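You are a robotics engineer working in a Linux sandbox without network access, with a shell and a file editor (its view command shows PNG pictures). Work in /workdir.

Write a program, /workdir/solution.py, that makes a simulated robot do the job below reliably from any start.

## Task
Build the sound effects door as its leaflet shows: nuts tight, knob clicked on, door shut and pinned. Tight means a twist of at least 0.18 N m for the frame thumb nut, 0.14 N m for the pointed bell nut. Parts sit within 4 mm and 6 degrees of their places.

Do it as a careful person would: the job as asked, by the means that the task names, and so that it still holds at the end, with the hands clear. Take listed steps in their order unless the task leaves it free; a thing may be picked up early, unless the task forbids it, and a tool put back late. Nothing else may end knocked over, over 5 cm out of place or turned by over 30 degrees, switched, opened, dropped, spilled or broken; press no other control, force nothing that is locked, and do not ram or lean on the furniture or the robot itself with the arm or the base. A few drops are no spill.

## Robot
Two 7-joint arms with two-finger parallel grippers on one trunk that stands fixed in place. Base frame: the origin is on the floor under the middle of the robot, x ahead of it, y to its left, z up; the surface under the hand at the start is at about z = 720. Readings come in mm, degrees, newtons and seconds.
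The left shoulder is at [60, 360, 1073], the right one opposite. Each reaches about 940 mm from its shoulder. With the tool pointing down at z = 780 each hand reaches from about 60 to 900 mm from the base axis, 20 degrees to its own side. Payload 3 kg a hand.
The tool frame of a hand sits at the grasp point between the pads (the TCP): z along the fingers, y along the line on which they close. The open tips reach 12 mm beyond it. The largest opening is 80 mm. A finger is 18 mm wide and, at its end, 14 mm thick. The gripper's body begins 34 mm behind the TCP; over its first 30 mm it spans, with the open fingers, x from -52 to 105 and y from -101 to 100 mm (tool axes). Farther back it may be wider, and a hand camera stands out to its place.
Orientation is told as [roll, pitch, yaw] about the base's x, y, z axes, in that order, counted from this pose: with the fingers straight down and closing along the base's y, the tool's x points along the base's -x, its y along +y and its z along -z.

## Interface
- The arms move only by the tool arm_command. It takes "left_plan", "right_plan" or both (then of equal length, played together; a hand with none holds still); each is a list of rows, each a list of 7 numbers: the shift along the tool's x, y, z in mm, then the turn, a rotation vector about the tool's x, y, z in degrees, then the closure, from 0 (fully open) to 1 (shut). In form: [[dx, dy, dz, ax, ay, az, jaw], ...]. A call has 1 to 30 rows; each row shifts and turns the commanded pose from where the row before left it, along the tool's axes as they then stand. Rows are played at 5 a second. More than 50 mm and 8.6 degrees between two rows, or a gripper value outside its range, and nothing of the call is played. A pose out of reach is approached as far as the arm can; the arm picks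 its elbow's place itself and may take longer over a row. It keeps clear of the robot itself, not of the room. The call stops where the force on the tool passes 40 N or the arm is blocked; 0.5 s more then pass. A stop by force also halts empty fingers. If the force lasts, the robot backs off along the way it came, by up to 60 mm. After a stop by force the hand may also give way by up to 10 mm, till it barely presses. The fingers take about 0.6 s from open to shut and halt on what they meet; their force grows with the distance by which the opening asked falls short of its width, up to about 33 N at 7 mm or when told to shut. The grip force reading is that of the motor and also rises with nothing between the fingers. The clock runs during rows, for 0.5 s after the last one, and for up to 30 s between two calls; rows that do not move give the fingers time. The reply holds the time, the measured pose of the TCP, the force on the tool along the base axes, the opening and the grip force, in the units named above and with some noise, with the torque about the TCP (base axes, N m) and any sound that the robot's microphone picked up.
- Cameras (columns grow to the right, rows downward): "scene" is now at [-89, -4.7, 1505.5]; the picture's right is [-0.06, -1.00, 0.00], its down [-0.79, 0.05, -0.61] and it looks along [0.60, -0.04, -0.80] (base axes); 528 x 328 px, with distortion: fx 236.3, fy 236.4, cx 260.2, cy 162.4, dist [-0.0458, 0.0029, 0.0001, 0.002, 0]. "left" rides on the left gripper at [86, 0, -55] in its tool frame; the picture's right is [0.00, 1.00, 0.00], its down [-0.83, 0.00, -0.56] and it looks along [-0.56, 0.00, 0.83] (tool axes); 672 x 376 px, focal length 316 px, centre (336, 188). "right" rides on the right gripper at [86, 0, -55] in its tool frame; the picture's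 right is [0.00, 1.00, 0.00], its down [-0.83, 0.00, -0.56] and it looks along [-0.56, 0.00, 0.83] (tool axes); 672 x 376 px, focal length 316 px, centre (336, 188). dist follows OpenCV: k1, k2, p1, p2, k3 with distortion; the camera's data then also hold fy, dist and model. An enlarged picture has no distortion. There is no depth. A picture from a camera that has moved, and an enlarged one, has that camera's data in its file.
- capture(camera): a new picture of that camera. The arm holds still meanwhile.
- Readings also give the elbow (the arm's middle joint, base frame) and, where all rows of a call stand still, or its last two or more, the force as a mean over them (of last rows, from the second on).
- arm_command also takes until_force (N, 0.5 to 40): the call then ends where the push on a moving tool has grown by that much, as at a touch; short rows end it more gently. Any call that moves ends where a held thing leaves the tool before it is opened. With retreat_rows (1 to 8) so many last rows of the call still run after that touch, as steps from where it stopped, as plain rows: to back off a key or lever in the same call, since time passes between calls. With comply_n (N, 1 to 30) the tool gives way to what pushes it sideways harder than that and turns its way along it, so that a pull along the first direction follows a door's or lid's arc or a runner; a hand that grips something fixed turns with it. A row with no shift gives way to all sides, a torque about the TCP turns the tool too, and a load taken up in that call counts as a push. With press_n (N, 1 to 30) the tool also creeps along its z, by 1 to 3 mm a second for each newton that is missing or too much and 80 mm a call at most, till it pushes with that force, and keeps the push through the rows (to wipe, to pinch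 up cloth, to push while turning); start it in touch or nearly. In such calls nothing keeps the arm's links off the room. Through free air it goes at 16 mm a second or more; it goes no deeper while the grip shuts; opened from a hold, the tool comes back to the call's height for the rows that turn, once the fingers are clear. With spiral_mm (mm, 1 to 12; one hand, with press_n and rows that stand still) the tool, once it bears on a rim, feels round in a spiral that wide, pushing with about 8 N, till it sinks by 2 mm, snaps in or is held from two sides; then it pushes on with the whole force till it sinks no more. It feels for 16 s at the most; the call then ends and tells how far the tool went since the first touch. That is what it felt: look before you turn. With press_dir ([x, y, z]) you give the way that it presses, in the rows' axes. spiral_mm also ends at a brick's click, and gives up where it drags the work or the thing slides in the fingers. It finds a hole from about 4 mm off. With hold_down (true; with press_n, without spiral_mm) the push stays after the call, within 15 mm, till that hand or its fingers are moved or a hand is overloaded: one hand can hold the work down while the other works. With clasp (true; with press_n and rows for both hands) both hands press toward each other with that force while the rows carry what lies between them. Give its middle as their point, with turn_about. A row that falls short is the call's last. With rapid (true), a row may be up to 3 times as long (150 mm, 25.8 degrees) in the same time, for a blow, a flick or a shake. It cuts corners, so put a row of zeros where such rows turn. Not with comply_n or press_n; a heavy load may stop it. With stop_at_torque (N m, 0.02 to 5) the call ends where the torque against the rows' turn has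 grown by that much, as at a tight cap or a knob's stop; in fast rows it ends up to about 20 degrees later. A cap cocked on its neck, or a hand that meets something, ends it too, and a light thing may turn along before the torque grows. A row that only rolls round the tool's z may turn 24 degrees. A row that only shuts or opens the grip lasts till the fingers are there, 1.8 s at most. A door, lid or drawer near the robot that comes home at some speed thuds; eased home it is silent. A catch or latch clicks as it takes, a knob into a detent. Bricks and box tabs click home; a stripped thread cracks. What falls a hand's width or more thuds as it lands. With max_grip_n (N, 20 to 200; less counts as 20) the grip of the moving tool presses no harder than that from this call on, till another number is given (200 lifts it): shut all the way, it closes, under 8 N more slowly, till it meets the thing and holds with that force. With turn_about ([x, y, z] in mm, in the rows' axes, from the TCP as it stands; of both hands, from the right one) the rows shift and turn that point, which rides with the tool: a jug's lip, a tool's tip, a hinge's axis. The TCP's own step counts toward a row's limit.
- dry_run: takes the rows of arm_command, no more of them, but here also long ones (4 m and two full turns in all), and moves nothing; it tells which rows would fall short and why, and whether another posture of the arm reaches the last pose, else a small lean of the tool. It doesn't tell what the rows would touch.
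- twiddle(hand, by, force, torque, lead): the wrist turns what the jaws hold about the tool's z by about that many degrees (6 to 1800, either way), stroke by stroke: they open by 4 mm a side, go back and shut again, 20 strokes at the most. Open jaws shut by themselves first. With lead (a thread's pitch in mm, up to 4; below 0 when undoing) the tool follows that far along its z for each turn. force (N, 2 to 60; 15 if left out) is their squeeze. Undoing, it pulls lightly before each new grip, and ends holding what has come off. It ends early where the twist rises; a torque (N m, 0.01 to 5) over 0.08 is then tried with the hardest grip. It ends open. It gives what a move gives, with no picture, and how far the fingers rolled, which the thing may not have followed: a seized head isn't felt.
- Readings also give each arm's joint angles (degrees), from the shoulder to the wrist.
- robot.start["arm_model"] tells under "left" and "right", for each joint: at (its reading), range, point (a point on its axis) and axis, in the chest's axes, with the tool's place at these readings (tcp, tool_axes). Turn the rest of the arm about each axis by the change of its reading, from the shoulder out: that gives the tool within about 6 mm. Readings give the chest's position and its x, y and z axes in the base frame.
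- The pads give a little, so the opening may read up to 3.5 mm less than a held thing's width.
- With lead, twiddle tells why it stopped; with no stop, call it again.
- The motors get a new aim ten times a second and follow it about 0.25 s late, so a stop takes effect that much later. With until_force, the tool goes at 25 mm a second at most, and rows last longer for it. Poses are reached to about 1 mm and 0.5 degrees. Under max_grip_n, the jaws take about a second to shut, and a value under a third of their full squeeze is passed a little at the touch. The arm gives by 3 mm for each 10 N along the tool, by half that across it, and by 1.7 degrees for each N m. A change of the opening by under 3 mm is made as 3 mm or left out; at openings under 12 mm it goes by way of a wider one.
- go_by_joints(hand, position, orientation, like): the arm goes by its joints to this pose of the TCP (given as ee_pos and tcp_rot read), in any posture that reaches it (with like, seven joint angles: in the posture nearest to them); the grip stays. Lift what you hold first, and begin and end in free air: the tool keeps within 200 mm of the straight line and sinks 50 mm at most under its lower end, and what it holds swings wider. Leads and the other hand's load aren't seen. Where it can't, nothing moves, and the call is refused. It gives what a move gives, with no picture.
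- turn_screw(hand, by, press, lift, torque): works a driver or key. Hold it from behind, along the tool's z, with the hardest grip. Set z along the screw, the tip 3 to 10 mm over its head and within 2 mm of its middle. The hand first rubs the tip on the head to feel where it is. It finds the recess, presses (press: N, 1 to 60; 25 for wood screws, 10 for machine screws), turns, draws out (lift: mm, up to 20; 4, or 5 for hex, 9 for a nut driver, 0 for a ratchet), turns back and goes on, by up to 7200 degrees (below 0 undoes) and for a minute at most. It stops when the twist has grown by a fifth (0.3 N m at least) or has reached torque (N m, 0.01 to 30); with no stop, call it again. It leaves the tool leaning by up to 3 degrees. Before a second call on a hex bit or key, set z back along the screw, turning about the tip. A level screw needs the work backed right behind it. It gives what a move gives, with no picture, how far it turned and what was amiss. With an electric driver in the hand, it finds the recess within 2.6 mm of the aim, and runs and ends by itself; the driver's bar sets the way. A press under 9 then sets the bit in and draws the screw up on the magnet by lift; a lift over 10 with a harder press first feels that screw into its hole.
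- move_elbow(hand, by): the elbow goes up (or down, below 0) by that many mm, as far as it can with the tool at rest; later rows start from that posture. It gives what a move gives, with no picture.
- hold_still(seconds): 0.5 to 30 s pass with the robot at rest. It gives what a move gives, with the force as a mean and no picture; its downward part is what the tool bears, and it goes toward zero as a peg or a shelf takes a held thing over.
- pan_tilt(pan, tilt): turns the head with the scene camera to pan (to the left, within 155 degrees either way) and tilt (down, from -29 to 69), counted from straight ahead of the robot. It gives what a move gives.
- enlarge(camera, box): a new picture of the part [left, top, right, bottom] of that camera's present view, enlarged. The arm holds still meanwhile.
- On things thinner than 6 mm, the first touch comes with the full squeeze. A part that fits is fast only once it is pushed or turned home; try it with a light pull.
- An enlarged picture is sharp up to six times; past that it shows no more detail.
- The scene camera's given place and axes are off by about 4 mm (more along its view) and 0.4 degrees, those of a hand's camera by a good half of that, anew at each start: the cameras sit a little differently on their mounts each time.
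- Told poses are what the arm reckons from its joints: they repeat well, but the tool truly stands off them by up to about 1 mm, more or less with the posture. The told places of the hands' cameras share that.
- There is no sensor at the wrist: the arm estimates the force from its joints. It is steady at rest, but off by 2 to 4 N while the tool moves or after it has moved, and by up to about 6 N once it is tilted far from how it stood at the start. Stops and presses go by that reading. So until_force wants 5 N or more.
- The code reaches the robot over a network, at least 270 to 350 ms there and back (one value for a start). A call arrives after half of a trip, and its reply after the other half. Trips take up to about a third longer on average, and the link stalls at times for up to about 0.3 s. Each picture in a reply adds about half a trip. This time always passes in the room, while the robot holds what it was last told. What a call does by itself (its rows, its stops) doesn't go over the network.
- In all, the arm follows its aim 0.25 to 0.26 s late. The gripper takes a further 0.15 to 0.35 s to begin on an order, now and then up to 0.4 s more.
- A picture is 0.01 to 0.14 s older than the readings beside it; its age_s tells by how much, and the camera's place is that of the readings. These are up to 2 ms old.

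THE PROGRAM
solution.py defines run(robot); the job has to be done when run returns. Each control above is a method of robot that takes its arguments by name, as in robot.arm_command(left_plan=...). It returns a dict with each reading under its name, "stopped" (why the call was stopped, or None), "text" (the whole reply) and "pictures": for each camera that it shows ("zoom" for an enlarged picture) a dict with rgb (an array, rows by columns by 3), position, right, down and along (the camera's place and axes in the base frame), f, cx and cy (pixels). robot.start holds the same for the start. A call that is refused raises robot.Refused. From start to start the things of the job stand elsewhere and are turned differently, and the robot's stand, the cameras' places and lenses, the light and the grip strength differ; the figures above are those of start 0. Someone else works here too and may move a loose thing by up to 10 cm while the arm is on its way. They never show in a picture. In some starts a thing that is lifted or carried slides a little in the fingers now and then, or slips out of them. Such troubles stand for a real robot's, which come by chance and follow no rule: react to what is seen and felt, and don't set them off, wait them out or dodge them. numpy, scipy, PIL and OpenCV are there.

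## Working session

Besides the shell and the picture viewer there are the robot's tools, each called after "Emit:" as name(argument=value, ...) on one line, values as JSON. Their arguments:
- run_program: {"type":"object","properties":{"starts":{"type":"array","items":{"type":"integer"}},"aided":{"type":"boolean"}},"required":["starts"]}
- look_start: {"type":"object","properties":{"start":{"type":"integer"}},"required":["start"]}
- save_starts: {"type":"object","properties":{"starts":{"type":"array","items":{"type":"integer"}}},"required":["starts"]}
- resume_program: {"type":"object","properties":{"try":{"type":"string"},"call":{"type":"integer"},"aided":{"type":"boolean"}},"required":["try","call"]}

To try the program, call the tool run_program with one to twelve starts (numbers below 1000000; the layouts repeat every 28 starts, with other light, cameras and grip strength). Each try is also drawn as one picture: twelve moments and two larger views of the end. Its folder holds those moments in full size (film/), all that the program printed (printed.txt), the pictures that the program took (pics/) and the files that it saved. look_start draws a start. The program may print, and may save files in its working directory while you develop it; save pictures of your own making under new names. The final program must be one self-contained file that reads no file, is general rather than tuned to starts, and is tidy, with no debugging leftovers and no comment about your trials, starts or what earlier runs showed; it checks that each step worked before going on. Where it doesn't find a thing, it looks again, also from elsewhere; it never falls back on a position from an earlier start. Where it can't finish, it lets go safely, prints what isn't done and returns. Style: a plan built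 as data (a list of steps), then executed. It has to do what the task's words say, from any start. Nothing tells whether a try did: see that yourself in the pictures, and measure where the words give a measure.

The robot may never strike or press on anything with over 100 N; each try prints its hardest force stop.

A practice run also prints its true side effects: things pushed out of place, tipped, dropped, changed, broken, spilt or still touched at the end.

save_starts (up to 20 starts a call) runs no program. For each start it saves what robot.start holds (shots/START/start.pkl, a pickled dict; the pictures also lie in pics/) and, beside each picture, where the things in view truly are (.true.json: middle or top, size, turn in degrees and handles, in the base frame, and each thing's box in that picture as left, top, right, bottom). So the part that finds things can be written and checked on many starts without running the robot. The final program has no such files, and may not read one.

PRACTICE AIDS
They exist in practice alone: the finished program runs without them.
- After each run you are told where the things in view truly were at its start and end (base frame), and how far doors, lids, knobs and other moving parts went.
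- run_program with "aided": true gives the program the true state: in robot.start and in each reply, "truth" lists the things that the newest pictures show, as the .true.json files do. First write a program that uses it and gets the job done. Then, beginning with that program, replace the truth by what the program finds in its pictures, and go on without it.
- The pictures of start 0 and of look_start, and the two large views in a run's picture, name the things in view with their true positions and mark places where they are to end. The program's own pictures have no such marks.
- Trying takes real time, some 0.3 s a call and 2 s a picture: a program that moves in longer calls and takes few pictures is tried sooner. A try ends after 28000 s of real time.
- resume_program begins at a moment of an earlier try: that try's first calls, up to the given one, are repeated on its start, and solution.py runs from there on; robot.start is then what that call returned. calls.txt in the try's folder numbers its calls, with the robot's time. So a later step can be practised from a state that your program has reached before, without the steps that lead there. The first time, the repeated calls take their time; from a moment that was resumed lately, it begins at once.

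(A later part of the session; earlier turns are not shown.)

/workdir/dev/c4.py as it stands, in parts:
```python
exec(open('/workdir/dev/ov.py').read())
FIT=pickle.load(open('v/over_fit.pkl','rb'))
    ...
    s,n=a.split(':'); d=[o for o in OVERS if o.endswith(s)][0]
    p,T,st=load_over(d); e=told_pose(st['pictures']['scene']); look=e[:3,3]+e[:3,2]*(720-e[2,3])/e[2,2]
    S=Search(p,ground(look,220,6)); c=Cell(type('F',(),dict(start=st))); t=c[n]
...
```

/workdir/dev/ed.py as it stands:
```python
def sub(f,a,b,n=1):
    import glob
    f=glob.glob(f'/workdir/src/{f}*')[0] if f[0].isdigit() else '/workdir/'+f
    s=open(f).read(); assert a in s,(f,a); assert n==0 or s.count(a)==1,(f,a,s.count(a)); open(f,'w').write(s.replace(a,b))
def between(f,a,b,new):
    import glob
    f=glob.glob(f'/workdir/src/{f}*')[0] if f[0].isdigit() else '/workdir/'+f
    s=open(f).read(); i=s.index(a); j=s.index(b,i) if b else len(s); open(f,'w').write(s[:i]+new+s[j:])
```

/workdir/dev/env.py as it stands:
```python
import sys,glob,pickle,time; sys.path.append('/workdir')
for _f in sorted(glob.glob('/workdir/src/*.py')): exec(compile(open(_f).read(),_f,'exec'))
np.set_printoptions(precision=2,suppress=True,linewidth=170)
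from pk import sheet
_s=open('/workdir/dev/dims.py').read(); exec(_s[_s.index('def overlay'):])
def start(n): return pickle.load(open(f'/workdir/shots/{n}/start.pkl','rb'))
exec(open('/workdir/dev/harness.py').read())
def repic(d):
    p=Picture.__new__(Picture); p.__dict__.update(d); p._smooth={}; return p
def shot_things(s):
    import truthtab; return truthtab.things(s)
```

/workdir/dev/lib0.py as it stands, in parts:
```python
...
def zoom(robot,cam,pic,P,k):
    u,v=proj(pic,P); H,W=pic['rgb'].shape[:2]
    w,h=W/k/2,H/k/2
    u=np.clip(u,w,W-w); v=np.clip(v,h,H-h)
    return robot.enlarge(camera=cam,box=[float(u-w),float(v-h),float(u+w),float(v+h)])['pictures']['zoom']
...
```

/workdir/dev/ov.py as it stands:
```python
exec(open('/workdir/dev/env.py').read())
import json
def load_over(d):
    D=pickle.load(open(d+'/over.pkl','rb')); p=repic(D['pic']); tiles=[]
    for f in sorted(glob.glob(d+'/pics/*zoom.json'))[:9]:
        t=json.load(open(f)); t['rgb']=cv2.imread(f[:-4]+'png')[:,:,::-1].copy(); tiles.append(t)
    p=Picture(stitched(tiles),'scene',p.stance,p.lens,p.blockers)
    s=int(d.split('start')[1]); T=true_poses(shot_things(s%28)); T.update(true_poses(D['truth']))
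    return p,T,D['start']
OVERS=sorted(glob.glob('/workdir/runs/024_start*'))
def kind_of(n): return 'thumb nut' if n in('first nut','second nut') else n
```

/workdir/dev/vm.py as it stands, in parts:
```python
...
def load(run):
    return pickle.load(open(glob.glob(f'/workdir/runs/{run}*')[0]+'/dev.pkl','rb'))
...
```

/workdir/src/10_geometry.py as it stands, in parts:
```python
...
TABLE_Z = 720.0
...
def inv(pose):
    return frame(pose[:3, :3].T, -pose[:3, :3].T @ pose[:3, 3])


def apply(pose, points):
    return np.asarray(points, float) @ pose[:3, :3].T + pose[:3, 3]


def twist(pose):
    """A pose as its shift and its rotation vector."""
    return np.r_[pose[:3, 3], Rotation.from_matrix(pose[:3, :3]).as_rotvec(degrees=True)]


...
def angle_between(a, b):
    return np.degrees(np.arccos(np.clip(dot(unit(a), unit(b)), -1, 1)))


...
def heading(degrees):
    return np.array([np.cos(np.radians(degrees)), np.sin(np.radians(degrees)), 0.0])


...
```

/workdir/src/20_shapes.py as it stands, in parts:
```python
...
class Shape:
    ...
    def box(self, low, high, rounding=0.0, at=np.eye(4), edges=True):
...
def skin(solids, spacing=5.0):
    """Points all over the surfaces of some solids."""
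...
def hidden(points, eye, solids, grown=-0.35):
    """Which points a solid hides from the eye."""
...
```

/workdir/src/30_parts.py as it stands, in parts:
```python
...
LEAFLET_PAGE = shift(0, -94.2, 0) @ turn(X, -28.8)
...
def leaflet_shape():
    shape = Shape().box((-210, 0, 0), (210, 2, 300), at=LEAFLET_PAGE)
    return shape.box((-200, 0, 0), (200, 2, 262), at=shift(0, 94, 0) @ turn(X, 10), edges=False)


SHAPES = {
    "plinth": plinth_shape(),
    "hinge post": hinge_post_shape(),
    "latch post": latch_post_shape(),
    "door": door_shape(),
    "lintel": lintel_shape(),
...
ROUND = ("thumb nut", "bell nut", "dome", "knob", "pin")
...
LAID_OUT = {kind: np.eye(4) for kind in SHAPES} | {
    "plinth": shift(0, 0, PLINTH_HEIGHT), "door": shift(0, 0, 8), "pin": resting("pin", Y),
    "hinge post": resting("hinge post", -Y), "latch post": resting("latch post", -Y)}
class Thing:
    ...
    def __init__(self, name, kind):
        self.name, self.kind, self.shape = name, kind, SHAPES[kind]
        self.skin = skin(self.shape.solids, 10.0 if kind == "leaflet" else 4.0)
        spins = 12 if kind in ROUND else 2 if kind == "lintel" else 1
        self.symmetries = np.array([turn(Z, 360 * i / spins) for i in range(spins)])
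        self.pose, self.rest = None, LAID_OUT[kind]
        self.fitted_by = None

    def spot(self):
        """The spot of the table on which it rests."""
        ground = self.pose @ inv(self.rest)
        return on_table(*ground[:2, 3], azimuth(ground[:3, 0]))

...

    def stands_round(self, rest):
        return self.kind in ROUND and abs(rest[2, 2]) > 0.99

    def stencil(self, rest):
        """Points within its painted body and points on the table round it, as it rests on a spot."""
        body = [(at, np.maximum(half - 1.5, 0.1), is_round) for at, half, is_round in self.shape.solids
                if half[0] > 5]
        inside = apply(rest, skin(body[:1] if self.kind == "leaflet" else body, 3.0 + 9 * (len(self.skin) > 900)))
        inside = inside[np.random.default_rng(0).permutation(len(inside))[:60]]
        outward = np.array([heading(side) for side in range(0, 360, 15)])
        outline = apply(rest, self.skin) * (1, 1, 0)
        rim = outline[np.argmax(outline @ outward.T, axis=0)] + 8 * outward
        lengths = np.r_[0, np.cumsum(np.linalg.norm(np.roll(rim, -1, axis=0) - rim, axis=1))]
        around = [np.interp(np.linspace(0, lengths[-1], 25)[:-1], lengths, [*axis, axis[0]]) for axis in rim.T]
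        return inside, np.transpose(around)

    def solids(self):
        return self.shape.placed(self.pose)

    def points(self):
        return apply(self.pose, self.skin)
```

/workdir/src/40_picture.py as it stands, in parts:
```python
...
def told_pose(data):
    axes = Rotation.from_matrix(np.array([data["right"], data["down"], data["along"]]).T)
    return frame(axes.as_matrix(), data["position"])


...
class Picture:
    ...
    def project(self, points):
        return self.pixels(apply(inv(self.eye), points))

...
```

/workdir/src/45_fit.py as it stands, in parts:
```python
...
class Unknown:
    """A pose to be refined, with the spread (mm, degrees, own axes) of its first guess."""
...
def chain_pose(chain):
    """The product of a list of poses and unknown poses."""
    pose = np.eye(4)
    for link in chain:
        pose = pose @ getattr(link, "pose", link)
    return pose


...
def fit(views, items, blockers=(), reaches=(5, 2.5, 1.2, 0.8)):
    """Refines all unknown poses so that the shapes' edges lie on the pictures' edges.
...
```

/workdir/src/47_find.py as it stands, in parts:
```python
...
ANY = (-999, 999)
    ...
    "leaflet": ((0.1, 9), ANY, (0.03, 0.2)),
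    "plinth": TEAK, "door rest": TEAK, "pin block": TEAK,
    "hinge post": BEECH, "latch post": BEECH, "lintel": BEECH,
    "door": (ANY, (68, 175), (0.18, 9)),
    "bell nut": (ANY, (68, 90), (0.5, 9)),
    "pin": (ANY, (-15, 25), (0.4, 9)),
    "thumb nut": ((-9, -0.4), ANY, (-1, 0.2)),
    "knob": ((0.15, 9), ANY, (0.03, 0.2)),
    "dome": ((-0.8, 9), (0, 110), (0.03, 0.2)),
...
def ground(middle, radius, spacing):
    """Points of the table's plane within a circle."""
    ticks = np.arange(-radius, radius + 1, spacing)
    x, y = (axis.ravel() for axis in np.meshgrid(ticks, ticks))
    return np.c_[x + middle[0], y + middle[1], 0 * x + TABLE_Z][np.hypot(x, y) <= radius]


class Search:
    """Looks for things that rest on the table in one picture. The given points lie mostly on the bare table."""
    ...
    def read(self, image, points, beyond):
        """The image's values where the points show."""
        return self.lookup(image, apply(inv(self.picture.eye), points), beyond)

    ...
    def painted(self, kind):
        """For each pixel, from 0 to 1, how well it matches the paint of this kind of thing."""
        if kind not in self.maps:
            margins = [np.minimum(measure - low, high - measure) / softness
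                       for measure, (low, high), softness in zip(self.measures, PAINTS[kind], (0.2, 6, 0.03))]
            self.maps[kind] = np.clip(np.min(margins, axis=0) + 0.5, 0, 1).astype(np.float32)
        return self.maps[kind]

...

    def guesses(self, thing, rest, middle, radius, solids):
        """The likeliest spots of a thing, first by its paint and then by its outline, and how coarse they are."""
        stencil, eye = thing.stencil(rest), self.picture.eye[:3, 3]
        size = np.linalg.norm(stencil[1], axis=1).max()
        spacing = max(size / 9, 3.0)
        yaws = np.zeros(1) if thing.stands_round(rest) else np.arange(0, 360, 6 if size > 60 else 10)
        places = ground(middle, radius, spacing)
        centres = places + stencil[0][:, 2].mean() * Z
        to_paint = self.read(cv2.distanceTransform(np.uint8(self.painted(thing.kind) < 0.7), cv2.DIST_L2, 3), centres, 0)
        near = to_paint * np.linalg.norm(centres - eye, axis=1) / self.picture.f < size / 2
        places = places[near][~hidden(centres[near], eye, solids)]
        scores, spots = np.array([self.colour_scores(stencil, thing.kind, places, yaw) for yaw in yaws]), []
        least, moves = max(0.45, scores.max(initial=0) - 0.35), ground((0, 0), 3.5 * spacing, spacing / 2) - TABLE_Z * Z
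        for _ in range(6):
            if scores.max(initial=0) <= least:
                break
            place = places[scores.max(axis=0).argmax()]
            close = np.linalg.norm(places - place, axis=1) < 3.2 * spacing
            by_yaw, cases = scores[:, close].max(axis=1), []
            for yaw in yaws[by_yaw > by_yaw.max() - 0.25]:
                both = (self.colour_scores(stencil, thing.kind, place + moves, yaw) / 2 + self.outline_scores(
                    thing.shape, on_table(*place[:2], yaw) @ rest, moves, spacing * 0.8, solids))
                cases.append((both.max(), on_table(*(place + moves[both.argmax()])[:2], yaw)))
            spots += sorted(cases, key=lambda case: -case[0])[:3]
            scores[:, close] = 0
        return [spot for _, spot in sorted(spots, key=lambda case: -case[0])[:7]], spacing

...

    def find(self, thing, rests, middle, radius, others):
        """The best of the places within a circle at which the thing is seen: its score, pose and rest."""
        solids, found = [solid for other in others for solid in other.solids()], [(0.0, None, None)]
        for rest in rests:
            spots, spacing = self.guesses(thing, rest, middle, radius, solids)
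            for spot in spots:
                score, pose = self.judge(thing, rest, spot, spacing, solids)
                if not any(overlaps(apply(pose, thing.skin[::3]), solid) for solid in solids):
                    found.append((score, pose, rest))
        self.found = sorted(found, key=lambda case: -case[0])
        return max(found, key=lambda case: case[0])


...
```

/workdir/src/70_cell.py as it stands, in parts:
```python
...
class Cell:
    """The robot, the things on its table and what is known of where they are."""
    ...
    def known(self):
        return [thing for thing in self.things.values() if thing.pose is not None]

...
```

View /workdir/v/a.png

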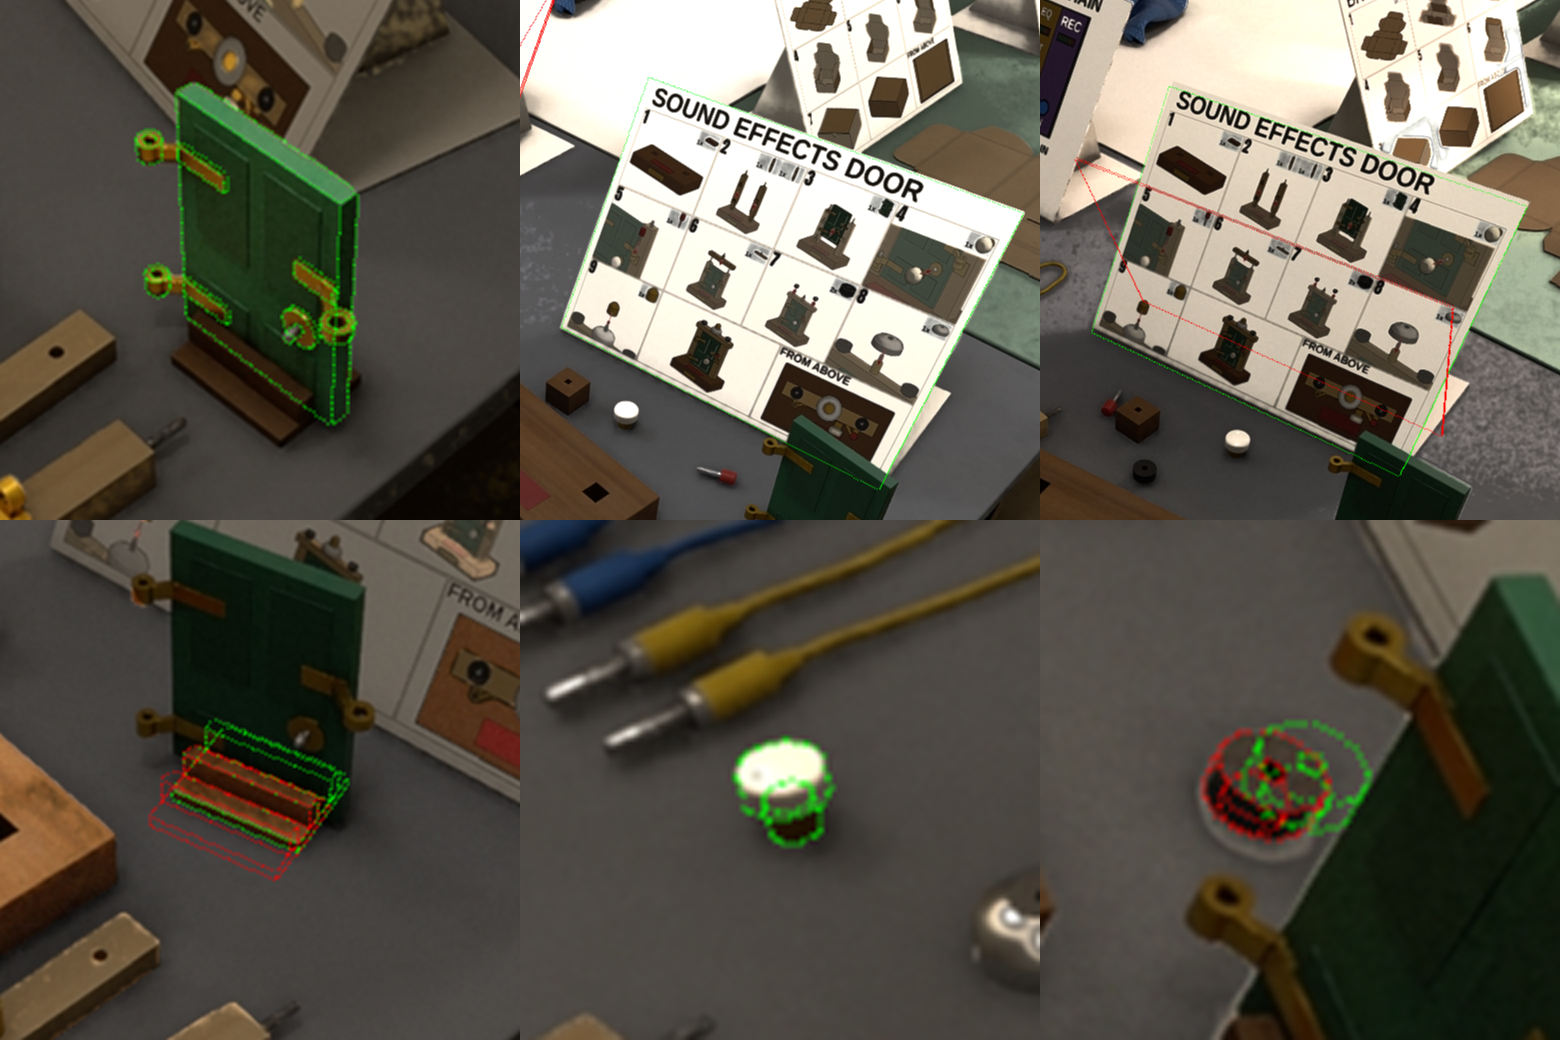

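```bash
cd /workdir && python3 - <<'EOF'
exec(open('/workdir/dev/ed.py').read())
sub('47','"door": (ANY, (68, 175), (0.18, 9)),','"door": ((-9, -0.2), (68, 175), (0.18, 9)),')
sub('47','"knob": ((0.15, 9), ANY, (0.03, 0.2)),','"knob": ((-0.15, 9), (0, 110), (0.045, 0.2)),')
sub('47','''    def guesses(self, thing, rest, middle, radius, solids):''','''    def guesses(self, thing, rest, area, solids):''')
sub('47','''        yaws = np.zeros(1) if thing.stands_round(rest) else np.arange(0, 360, 6 if size > 60 else 10)
        places = ground(middle, radius, spacing)
''','''        yaws, places = thing.yaws(rest, 6 if size > 60 else 10), area(spacing)
''')
sub('47','for _ in range(6):','for _ in range(10):')
between('47','    def find(self','        for rest in rests:','''    def find(self, thing, rests, middle, radius, others, table=None):
        """The best of the places within a circle at which the thing is seen: its score, pose and rest."""
        solids, found = [solid for other in others for solid in other.solids()], [(0.0, None, None)]
        taken = cKDTree(np.vstack([other.points()[:, :2] for other in others] + [[0, 0]]))

        def area(spacing):
            places = ground(middle, radius, spacing)
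            places = places[table.margin(places) > -30] if table else places
            return places[taken.query(places[:, :2], distance_upper_bound=9)[0] > 8]

''')
sub('47','self.guesses(thing, rest, middle, radius, solids)','self.guesses(thing, rest, area, solids)')
sub('30','''    def stands_round(self, rest):
        return self.kind in ROUND and abs(rest[2, 2]) > 0.99
''','''    def yaws(self, rest, step):
        """The turns about the vertical that make a difference to it as it rests."""
        return np.arange(0, 360 / len(self.symmetries) if abs(rest[2, 2]) > 0.99 else 360, 90 if self.stands_round(rest) else step)

    def stands_round(self, rest):
        return self.kind in ROUND and abs(rest[2, 2]) > 0.99
''')
sub('30','spins = 12 if kind in ROUND else 2 if kind == "lintel" else 1','spins = 12 if kind in ROUND else {"lintel": 2, "pin block": 4}.get(kind, 1)')
open('/workdir/src/47_find.py','a').write('''

class Table:
    """How far the table reaches, and what stands on it that is no part of the job."""

    CELL, CORNER, CELLS = 4.0, np.array([100.0, -1100.0]), (350, 550)

    def __init__(self, search):
        self.search, self.clutter = search, np.zeros((0, 3))
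        x, y = np.indices(self.CELLS) * self.CELL + self.CORNER[:, None, None]
        self.grid = np.dstack([x, y, 0 * x + TABLE_Z])
        grey = cv2.morphologyEx(np.uint8(search.read(search.painted("table"), self.grid, 0) > 0.5),
                                cv2.MORPH_OPEN, np.ones((4, 4)))
        _, labels, stats, _ = cv2.connectedComponentsWithStats(grey, connectivity=4)
        largest = np.uint8(labels == 1 + np.argmax(stats[1:, cv2.CC_STAT_AREA], keepdims=True))
        top = cv2.fillConvexPoly(0 * grey, cv2.convexHull(cv2.findNonZero(largest)), 1)
        self.margins = self.CELL * (cv2.distanceTransform(top, cv2.DIST_L2, 3) - cv2.distanceTransform(1 - top, cv2.DIST_L2, 3))

    def margin(self, points):
        """How far inside the table's edge the points lie."""
        cells = np.clip(np.rint((points[..., :2] - self.CORNER) / self.CELL), 0, np.subtract(self.CELLS, 1)).astype(int)
        return self.margins[cells[..., 0], cells[..., 1]]

    def note_clutter(self, solids):
        """Whatever is coloured or dark beside the known solids counts as a heap, the wider the higher."""
        picture = self.search.picture
        taken = (self.search.read(self.search.painted("plain"), self.grid, 1) < 0.5) & (self.margins > 25)
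        taken[taken] = ~hidden(self.grid[taken], picture.eye[:3, 3], solids + picture.blockers, 12)
        taken = cv2.morphologyEx(np.uint8(taken), cv2.MORPH_CLOSE, np.ones((4, 4)))
        heights = 8 + 1.5 * self.CELL * cv2.distanceTransform(taken, cv2.DIST_L2, 3)
        self.clutter = (self.grid + heights[..., None] * Z)[taken > 0][::2]
''')
EOF
cat > dev/c3.py <<'EOF'
exec(open('/workdir/dev/ov.py').read())
ORDER=['plinth','door','hinge post','latch post','lintel','leaflet','pin block','first nut','second nut','bell nut','pin','knob','dome']
I=[]
for d in OVERS:
    if sys.argv[1:] and d[-2:] not in sys.argv[1:]: continue
    p,T,st=load_over(d); e=told_pose(st['pictures']['scene']); look=e[:3,3]+e[:3,2]*(720-e[2,3])/e[2,2]
    t0=time.process_time(); S=Search(p,ground(look,220,6)); c=Cell(type('F',(),dict(start=st))); out=[]; tb=Table(S)
    for n in ORDER:
        t=c[n]; t1=time.process_time()
        if n=='leaflet':
            err=Unknown(np.eye(4),(4,4,5,.4,.4,.4)); ch=[[Unknown(k.spot(),(12,12,.3,.1,.1,3)),k.rest] for k in c.known()]
            fit([(p,[p.eye,err],p.blockers,[])],[(k.shape,h) for k,h in zip(c.known(),ch)],reaches=(4,2,1.2))
            for k,h in zip(c.known(),ch): k.pose=chain_pose(h)
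            p.eye=p.eye@err.pose; c['door rest'].pose=c['door'].spot()
        sc,pose,rest=S.find(t,[t.rest],look+(100,0,0),600,c.known(),tb)
        if pose is None: out.append(f'{n[:5]} NONE'); continue
        t.pose=pose
        tr=[T[m] for m in T if kind_of(m)==t.kind]
        err=min([np.linalg.norm(P[:2,3]-pose[:2,3]) for P in tr],default=-1)
        ang=min([angle_between(P[:3,2 if t.kind in ROUND or 'post' in n else 0],pose[:3,2 if t.kind in ROUND or 'post' in n else 0]) for P in tr],default=0)
        if n in('lintel','door rest'): ang=min(ang,180-ang)
        if n=='pin block': ang=0
        other=[s for s,P,_ in S.found if P is not None and (np.linalg.norm(P[:2,3]-pose[:2,3])>10 or (n in('plinth','door','pin') and angle_between(P[:3,0]+P[:3,2],pose[:3,0]+pose[:3,2])>20))]
        out.append(f'{n[:5]} {sc:.2f}/{max(other,default=0):.2f}'[:].replace('0.','.')+(f' BAD {err:.0f} {ang:.0f}' if err>22 or ang>5 else '')+(f' {time.process_time()-t1:.0f}s' if time.process_time()-t1>3.5 else ''))
    print(d[-2:],' | '.join(out),'%.0fs'%(time.process_time()-t0),flush=True)
    tb.note_clutter([s for k in c.known() for s in k.solids()])
    im=np.ascontiguousarray(p.rgb[:,:,::-1].astype(np.uint8))
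    for pts,col in[(tb.grid[np.abs(tb.margins)<5],(0,255,0)),(tb.clutter*(1,1,0)+720*Z,(0,0,255))]+[(k.points()[::4],(255,255,0)) for k in c.known()]:
        for q in p.project(pts).round().astype(int): cv2.circle(im,tuple(q),1,col,-1)
    I.append(cv2.resize(im,None,fx=.44,fy=.44,interpolation=cv2.INTER_AREA))
while len(I)%3: I.append(I[0]*0)
cv2.imwrite(f'v/a{sys.argv[1] if sys.argv[1:] else ""}.png',np.vstack([np.hstack(I[i:i+3]) for i in range(0,len(I),3)]))
EOF
export OMP_NUM_THREADS=1 OPENBLAS_NUM_THREADS=1; python3 dev/c3.py 28 29 30 36 38 40 > v/o1.txt 2>&1 & python3 dev/c3.py 42 44 49 51 52 55 > v/o2.txt 2>&1; wait; cat v/o1.txt v/o2.txt; python3 -c "
import cv2,numpy as np
cv2.imwrite('v/a.png',np.vstack([cv2.imread('v/a28.png'),cv2.imread('v/a42.png')]))"
```

```text
28 plint 1.00/.00 5s | door .92/.54 5s | hinge .97/.62 | latch .95/.59 | linte .99/.65 | leafl .73/.63 4s | pin b 1.00/.61 | first .99/.99 | secon .99/.42 | bell  1.00/.47 | pin .87/.69 | knob .98/.77 | dome .91/.49 27s
29 plint 1.00/.00 5s | door .91/.00 5s | hinge .96/.71 4s | latch .97/.69 4s | linte .99/.69 | leafl .76/.61 4s | pin b .99/.00 | first 1.00/.92 | secon .92/.41 | bell  1.00/.73 | pin .92/.55 | knob 1.00/.40 | dome .87/.35 29s
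30 plint 1.00/.00 6s | door .86/.55 7s | hinge .99/.64 | latch .90/.59 | linte .98/.00 | leafl .52/.36 BAD 495 97 | pin b .99/.65 | first .99/.99 | secon .99/.53 | bell  1.00/.33 | pin .98/.72 | knob .97/.56 | dome .90/.44 26s
36 plint .77/.00 | door .68/.00 | hinge .86/.61 | latch .81/.58 | linte .90/.66 | leafl .44/.42 BAD 130 179 | pin b .99/.62 | first .98/.89 | secon .89/.43 | bell  1.00/.67 | pin NONE | knob .70/.59 BAD 350 0 | dome .77/.41 19s
38 plint .99/.00 | door .91/.00 | hinge .96/.67 | latch .94/.63 | linte .99/.61 | leafl .58/.49 BAD 78 129 | pin b .99/.00 | first .98/.97 | secon .97/.44 | bell  1.00/.54 | pin .91/.65 | knob .98/.58 | dome .81/.37 17s
40 plint .96/.00 | door .86/.00 4s | hinge .96/.63 | latch .97/.69 | linte .99/.00 | leafl .58/.54 4s | pin b .98/.00 | first 1.00/.99 | secon .99/.43 | bell  1.00/.51 | pin .81/.56 | knob .96/.62 | dome .88/.47 20s
42 plint 1.00/.00 4s | door .91/.60 | hinge .99/.76 | latch .95/.63 | linte .97/.69 | leafl .60/.57 4s | pin b .98/.00 | first .99/.96 | secon .96/.48 | bell  1.00/.58 | pin .88/.60 | knob .96/.60 | dome .91/.37 24s
44 plint 1.00/.00 4s | door .89/.00 6s | hinge .98/.70 | latch .90/.60 4s | linte .98/.66 | leafl .77/.46 4s | pin b .97/.56 | first 1.00/.97 | secon .97/.33 | bell  1.00/.73 | pin .84/.69 | knob .97/.61 | dome .91/.43 27s
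49 plint .83/.00 | door .91/.00 | hinge .87/.67 | latch .92/.56 | linte .90/.00 | leafl .60/.54 4s | pin b .98/.57 | first 1.00/.99 | secon .99/.41 | bell  .89/.69 | pin .85/.62 | knob .92/.57 | dome .97/.47 19s
51 plint .96/.00 | door .94/.00 4s | hinge .96/.67 | latch .96/.67 | linte .97/.69 | leafl .44/.38 BAD 145 180 | pin b .99/.00 | first 1.00/.99 | secon .99/.36 | bell  .93/.54 | pin .89/.63 | knob .98/.62 | dome .89/.43 19s
52 plint .99/.56 | door .87/.00 | hinge .97/.63 | latch .94/.69 | linte .99/.62 | leafl .86/.61 | pin b .99/.72 | first .98/.98 | secon .98/.47 | bell  1.00/.67 | pin .97/.65 | knob 1.00/.67 | dome .90/.47 19s
55 plint .98/.00 | door .87/.00 4s | hinge .97/.68 | latch .94/.51 | linte .96/.72 | leafl .43/.41 | pin b .99/.58 | first .99/.98 | secon .98/.60 | bell  1.00/.63 | pin .87/.80 | knob .96/.61 | dome .91/.49 20s
```

View /workdir/v/a.png

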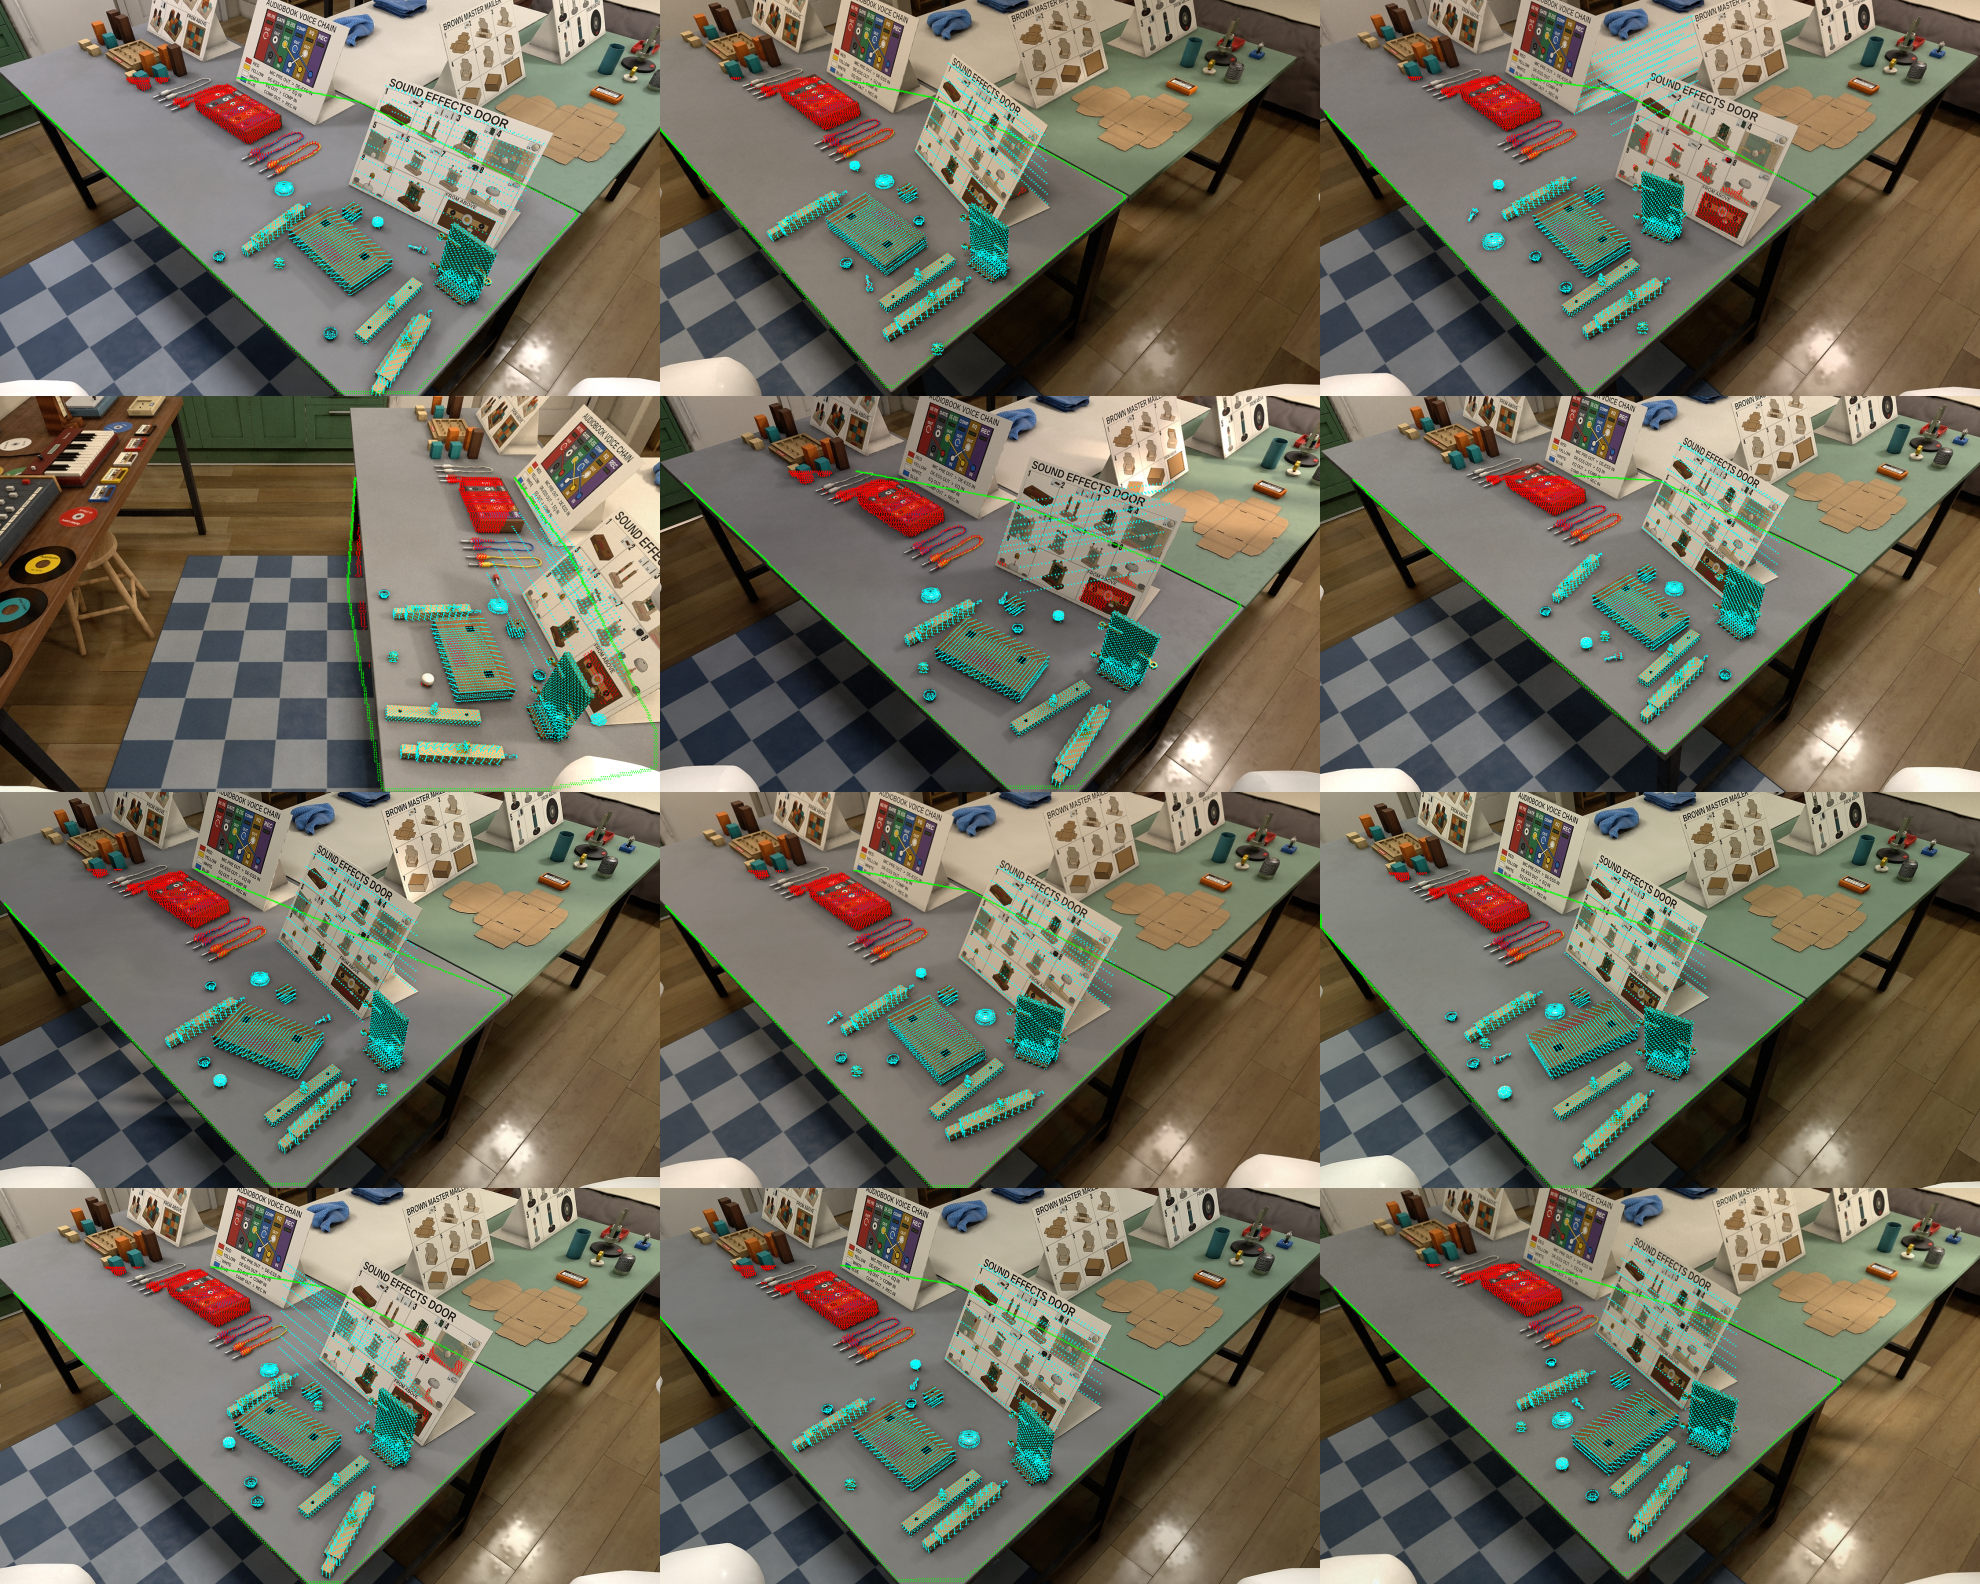

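```bash
cd /workdir && python3 - <<'EOF'
exec(open('/workdir/dev/ed.py').read())
between('30','    def stencil(self','    def solids(self)','''    def stencil(self, rest):
        """Points within its painted body and points round it at which the table shows, as it rests on a spot."""
        if self.kind == "leaflet":
            inside = [(x, 0, z) for x in range(-200, 201, 40) for z in range(8, 190, 30) if x < 50 or z > 90]
            around = [(x, 0, z) for x in (-222, 222) for z in range(20, 150, 30)] + [(x, 0, -12) for x in range(-200, 201, 30)]
            return apply(LEAFLET_PAGE, inside), apply(LEAFLET_PAGE, around)
        body = [(at, np.maximum(half - 1.5, 0.1), is_round) for at, half, is_round in self.shape.solids if half[0] > 5]
        inside = np.random.default_rng(0).permutation(apply(rest, skin(body, 3.0)))[:60]
        outward = np.array([heading(side) for side in range(0, 360, 15)])
        outline = apply(rest, self.skin) * (1, 1, 0)
        rim = outline[np.argmax(outline @ outward.T, axis=0)] + 8 * outward
        lengths = np.r_[0, np.cumsum(np.linalg.norm(np.roll(rim, -1, axis=0) - rim, axis=1))]
        around = [np.interp(np.linspace(0, lengths[-1], 25)[:-1], lengths, [*axis, axis[0]]) for axis in rim.T]
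        return inside, np.transpose(around)

''')
sub('30','''(210, 2, 300), at=LEAFLET_PAGE)
''','''(210, 2, 300), at=LEAFLET_PAGE).box((65, -0.1, 12), (190, 0, 81), at=LEAFLET_PAGE)
''')
sub('47','spacing = max(size / 9, 3.0)','spacing = float(np.clip(size / 9, 3, 14))')
sub('47','thing.yaws(rest, 6 if size > 60 else 10)','thing.yaws(rest, 4 if size > 200 else 6 if size > 60 else 10)')
EOF
cat > dev/c5.py <<'EOF'
exec(open('/workdir/dev/ov.py').read())
import json
for s in ('36','49','28'):
    d=[o for o in OVERS if o.endswith(s)][0]
    p,T,st=load_over(d); print(s,{k:v for k,v in st['pictures']['scene'].items() if k in('f','fy','cx','cy','dist')})
    for f in sorted(glob.glob(d+'/pics/*zoom.json'))[:9]:
        t=json.load(open(f)); print('  ',t['f'],t['cx'],t['cy'],t['position'],t['right'],t['along'],end='\n') if s=='36' else None
    for spread in((1,1,.1,.01,.01,1),(3,3,.1,.01,.01,2)):
        err=Unknown(np.eye(4),(9,9,12,1,1,1)); N=[n for n in T if n!='leaflet']
        items=[(SHAPES[kind_of(n)],[Unknown(T[n]@inv(LAID_OUT[kind_of(n)]),spread),LAID_OUT[kind_of(n)]]) for n in N]
        sh=fit([(p,[p.stance,err],p.blockers,[])],items,reaches=(20,14,14,8,8,5,5,2.5,1.5))
        print(s,twist(err.pose).round(1),' '.join(f'{n[:5]} {x:.2f}' for n,x in zip(N,sh)))
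EOF
export OMP_NUM_THREADS=1 OPENBLAS_NUM_THREADS=1; python3 dev/c5.py;  python3 dev/c3.py 28 29 30 36 38 40 > v/o1.txt 2>&1 & python3 dev/c3.py 42 44 49 51 52 55 > v/o2.txt 2>&1; wait; cat v/o1.txt v/o2.txt | grep -o '^..\|leafl[^|]*\|[a-z ]* [0-9./]* BAD[^|]*\|[a-z]* NONE\|[0-9]*s$' | tr '\n' ' '
```

```text
36 {'f': 236.4, 'cx': 260.2, 'cy': 162.4, 'fy': 236.5, 'dist': array([-0.05,  0.  ,  0.  ,  0.  ,  0.  ])}
   993.3 264.5 284.3 [-84.3, 0.0, 1512.0] [-0.0001, -1.0, 0.0] [0.6701, -0.0001, -0.7423]
   991.9 264.5 -5.9 [-84.3, 0.0, 1512.0] [-0.0001, -1.0, 0.0] [0.6701, -0.0001, -0.7423]
   970.8 265.0 564.7 [-84.3, 0.0, 1512.0] [-0.0001, -1.0, 0.0] [0.6701, -0.0001, -0.7423]
   952.4 738.5 281.1 [-84.3, 0.0, 1512.0] [-0.0001, -1.0, 0.0] [0.6701, -0.0001, -0.7423]
   950.5 737.7 -1.0 [-84.3, 0.0, 1512.0] [-0.0001, -1.0, 0.0] [0.6701, -0.0001, -0.7423]
   929.0 728.4 550.6 [-84.3, 0.0, 1512.0] [-0.0001, -1.0, 0.0] [0.6701, -0.0001, -0.7423]
   966.3 -213.4 281.9 [-84.3, 0.0, 1512.0] [-0.0001, -1.0, 0.0] [0.6701, -0.0001, -0.7423]
   964.3 -212.5 -2.3 [-84.3, 0.0, 1512.0] [-0.0001, -1.0, 0.0] [0.6701, -0.0001, -0.7423]
   940.2 -201.3 552.9 [-84.3, 0.0, 1512.0] [-0.0001, -1.0, 0.0] [0.6701, -0.0001, -0.7423]
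36 [ 1.5  4.1 -0.7  0.7  0.3  0.4] plint 0.65 hinge 0.94 latch 0.84 door 0.59 linte 0.94 dome 0.81 pin 0.82 knob 0.96 first 0.96 secon 0.37 bell  1.00 door  0.50
36 [-6.4 -7.9 -4.6  0.   0.6  0.8] plint 0.64 hinge 0.94 latch 0.87 door 0.85 linte 0.98 dome 0.81 pin 0.52 knob 0.94 first 1.00 secon 0.32 bell  1.00 door  0.73
49 {'f': 232.4, 'cx': 260.2, 'cy': 162.4, 'fy': 232.5, 'dist': array([-0.05,  0.  ,  0.  ,  0.  ,  0.  ])}
49 [-3.8 -1.  -3.3  0.4  0.2  0.4] plint 0.93 hinge 0.98 latch 0.95 door 0.94 linte 0.98 dome 0.93 pin 0.85 knob 0.94 first 1.00 secon 1.00 bell  0.89 door  0.55 pin b 0.98
49 [ 1.9 -3.6 -2.4  0.3 -0.1 -0. ] plint 0.94 hinge 0.98 latch 0.95 door 0.94 linte 0.98 dome 0.94 pin 0.85 knob 0.92 first 0.99 secon 1.00 bell  0.71 door  0.98 pin b 0.98
28 {'f': 234.8, 'cx': 260.2, 'cy': 162.4, 'fy': 234.9, 'dist': array([-0.05,  0.  ,  0.  ,  0.  ,  0.  ])}
28 [-0.4 -5.6  3.  -0.2  0.1 -0.1] plint 1.00 hinge 0.97 latch 0.94 door 0.92 linte 0.99 dome 0.96 pin 0.85 knob 0.98 first 1.00 secon 0.99 bell  1.00 door  0.97 pin b 1.00
28 [-0.1 -5.6  1.9 -0.2  0.1 -0.1] plint 1.00 hinge 0.97 latch 0.94 door 0.92 linte 0.99 dome 0.96 pin 0.87 knob 0.98 first 1.00 secon 0.99 bell  1.00 door  0.97 pin b 1.00
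28 leafl .58/.31 4s  18s 29 leafl .68/.52 4s  21s 30  leafl .54/.46 BAD 495 97 5s  23s 36 leafl .68/.53   knob .70/.58 BAD 706 0  19s 38 leafl .65/.47 4s  18s 40 leafl .59/.48 5s  22s 42 leafl .70/.68 4s  19s 44 leafl .71/.44 5s  22s 49 leafl .56/.48 4s  19s 51 leafl .66/.00 4s   pin .92/.72 BAD 5 6  18s 52 leafl .71/.55 5s  22s 55 leafl .55/.45 5s  20s 
```

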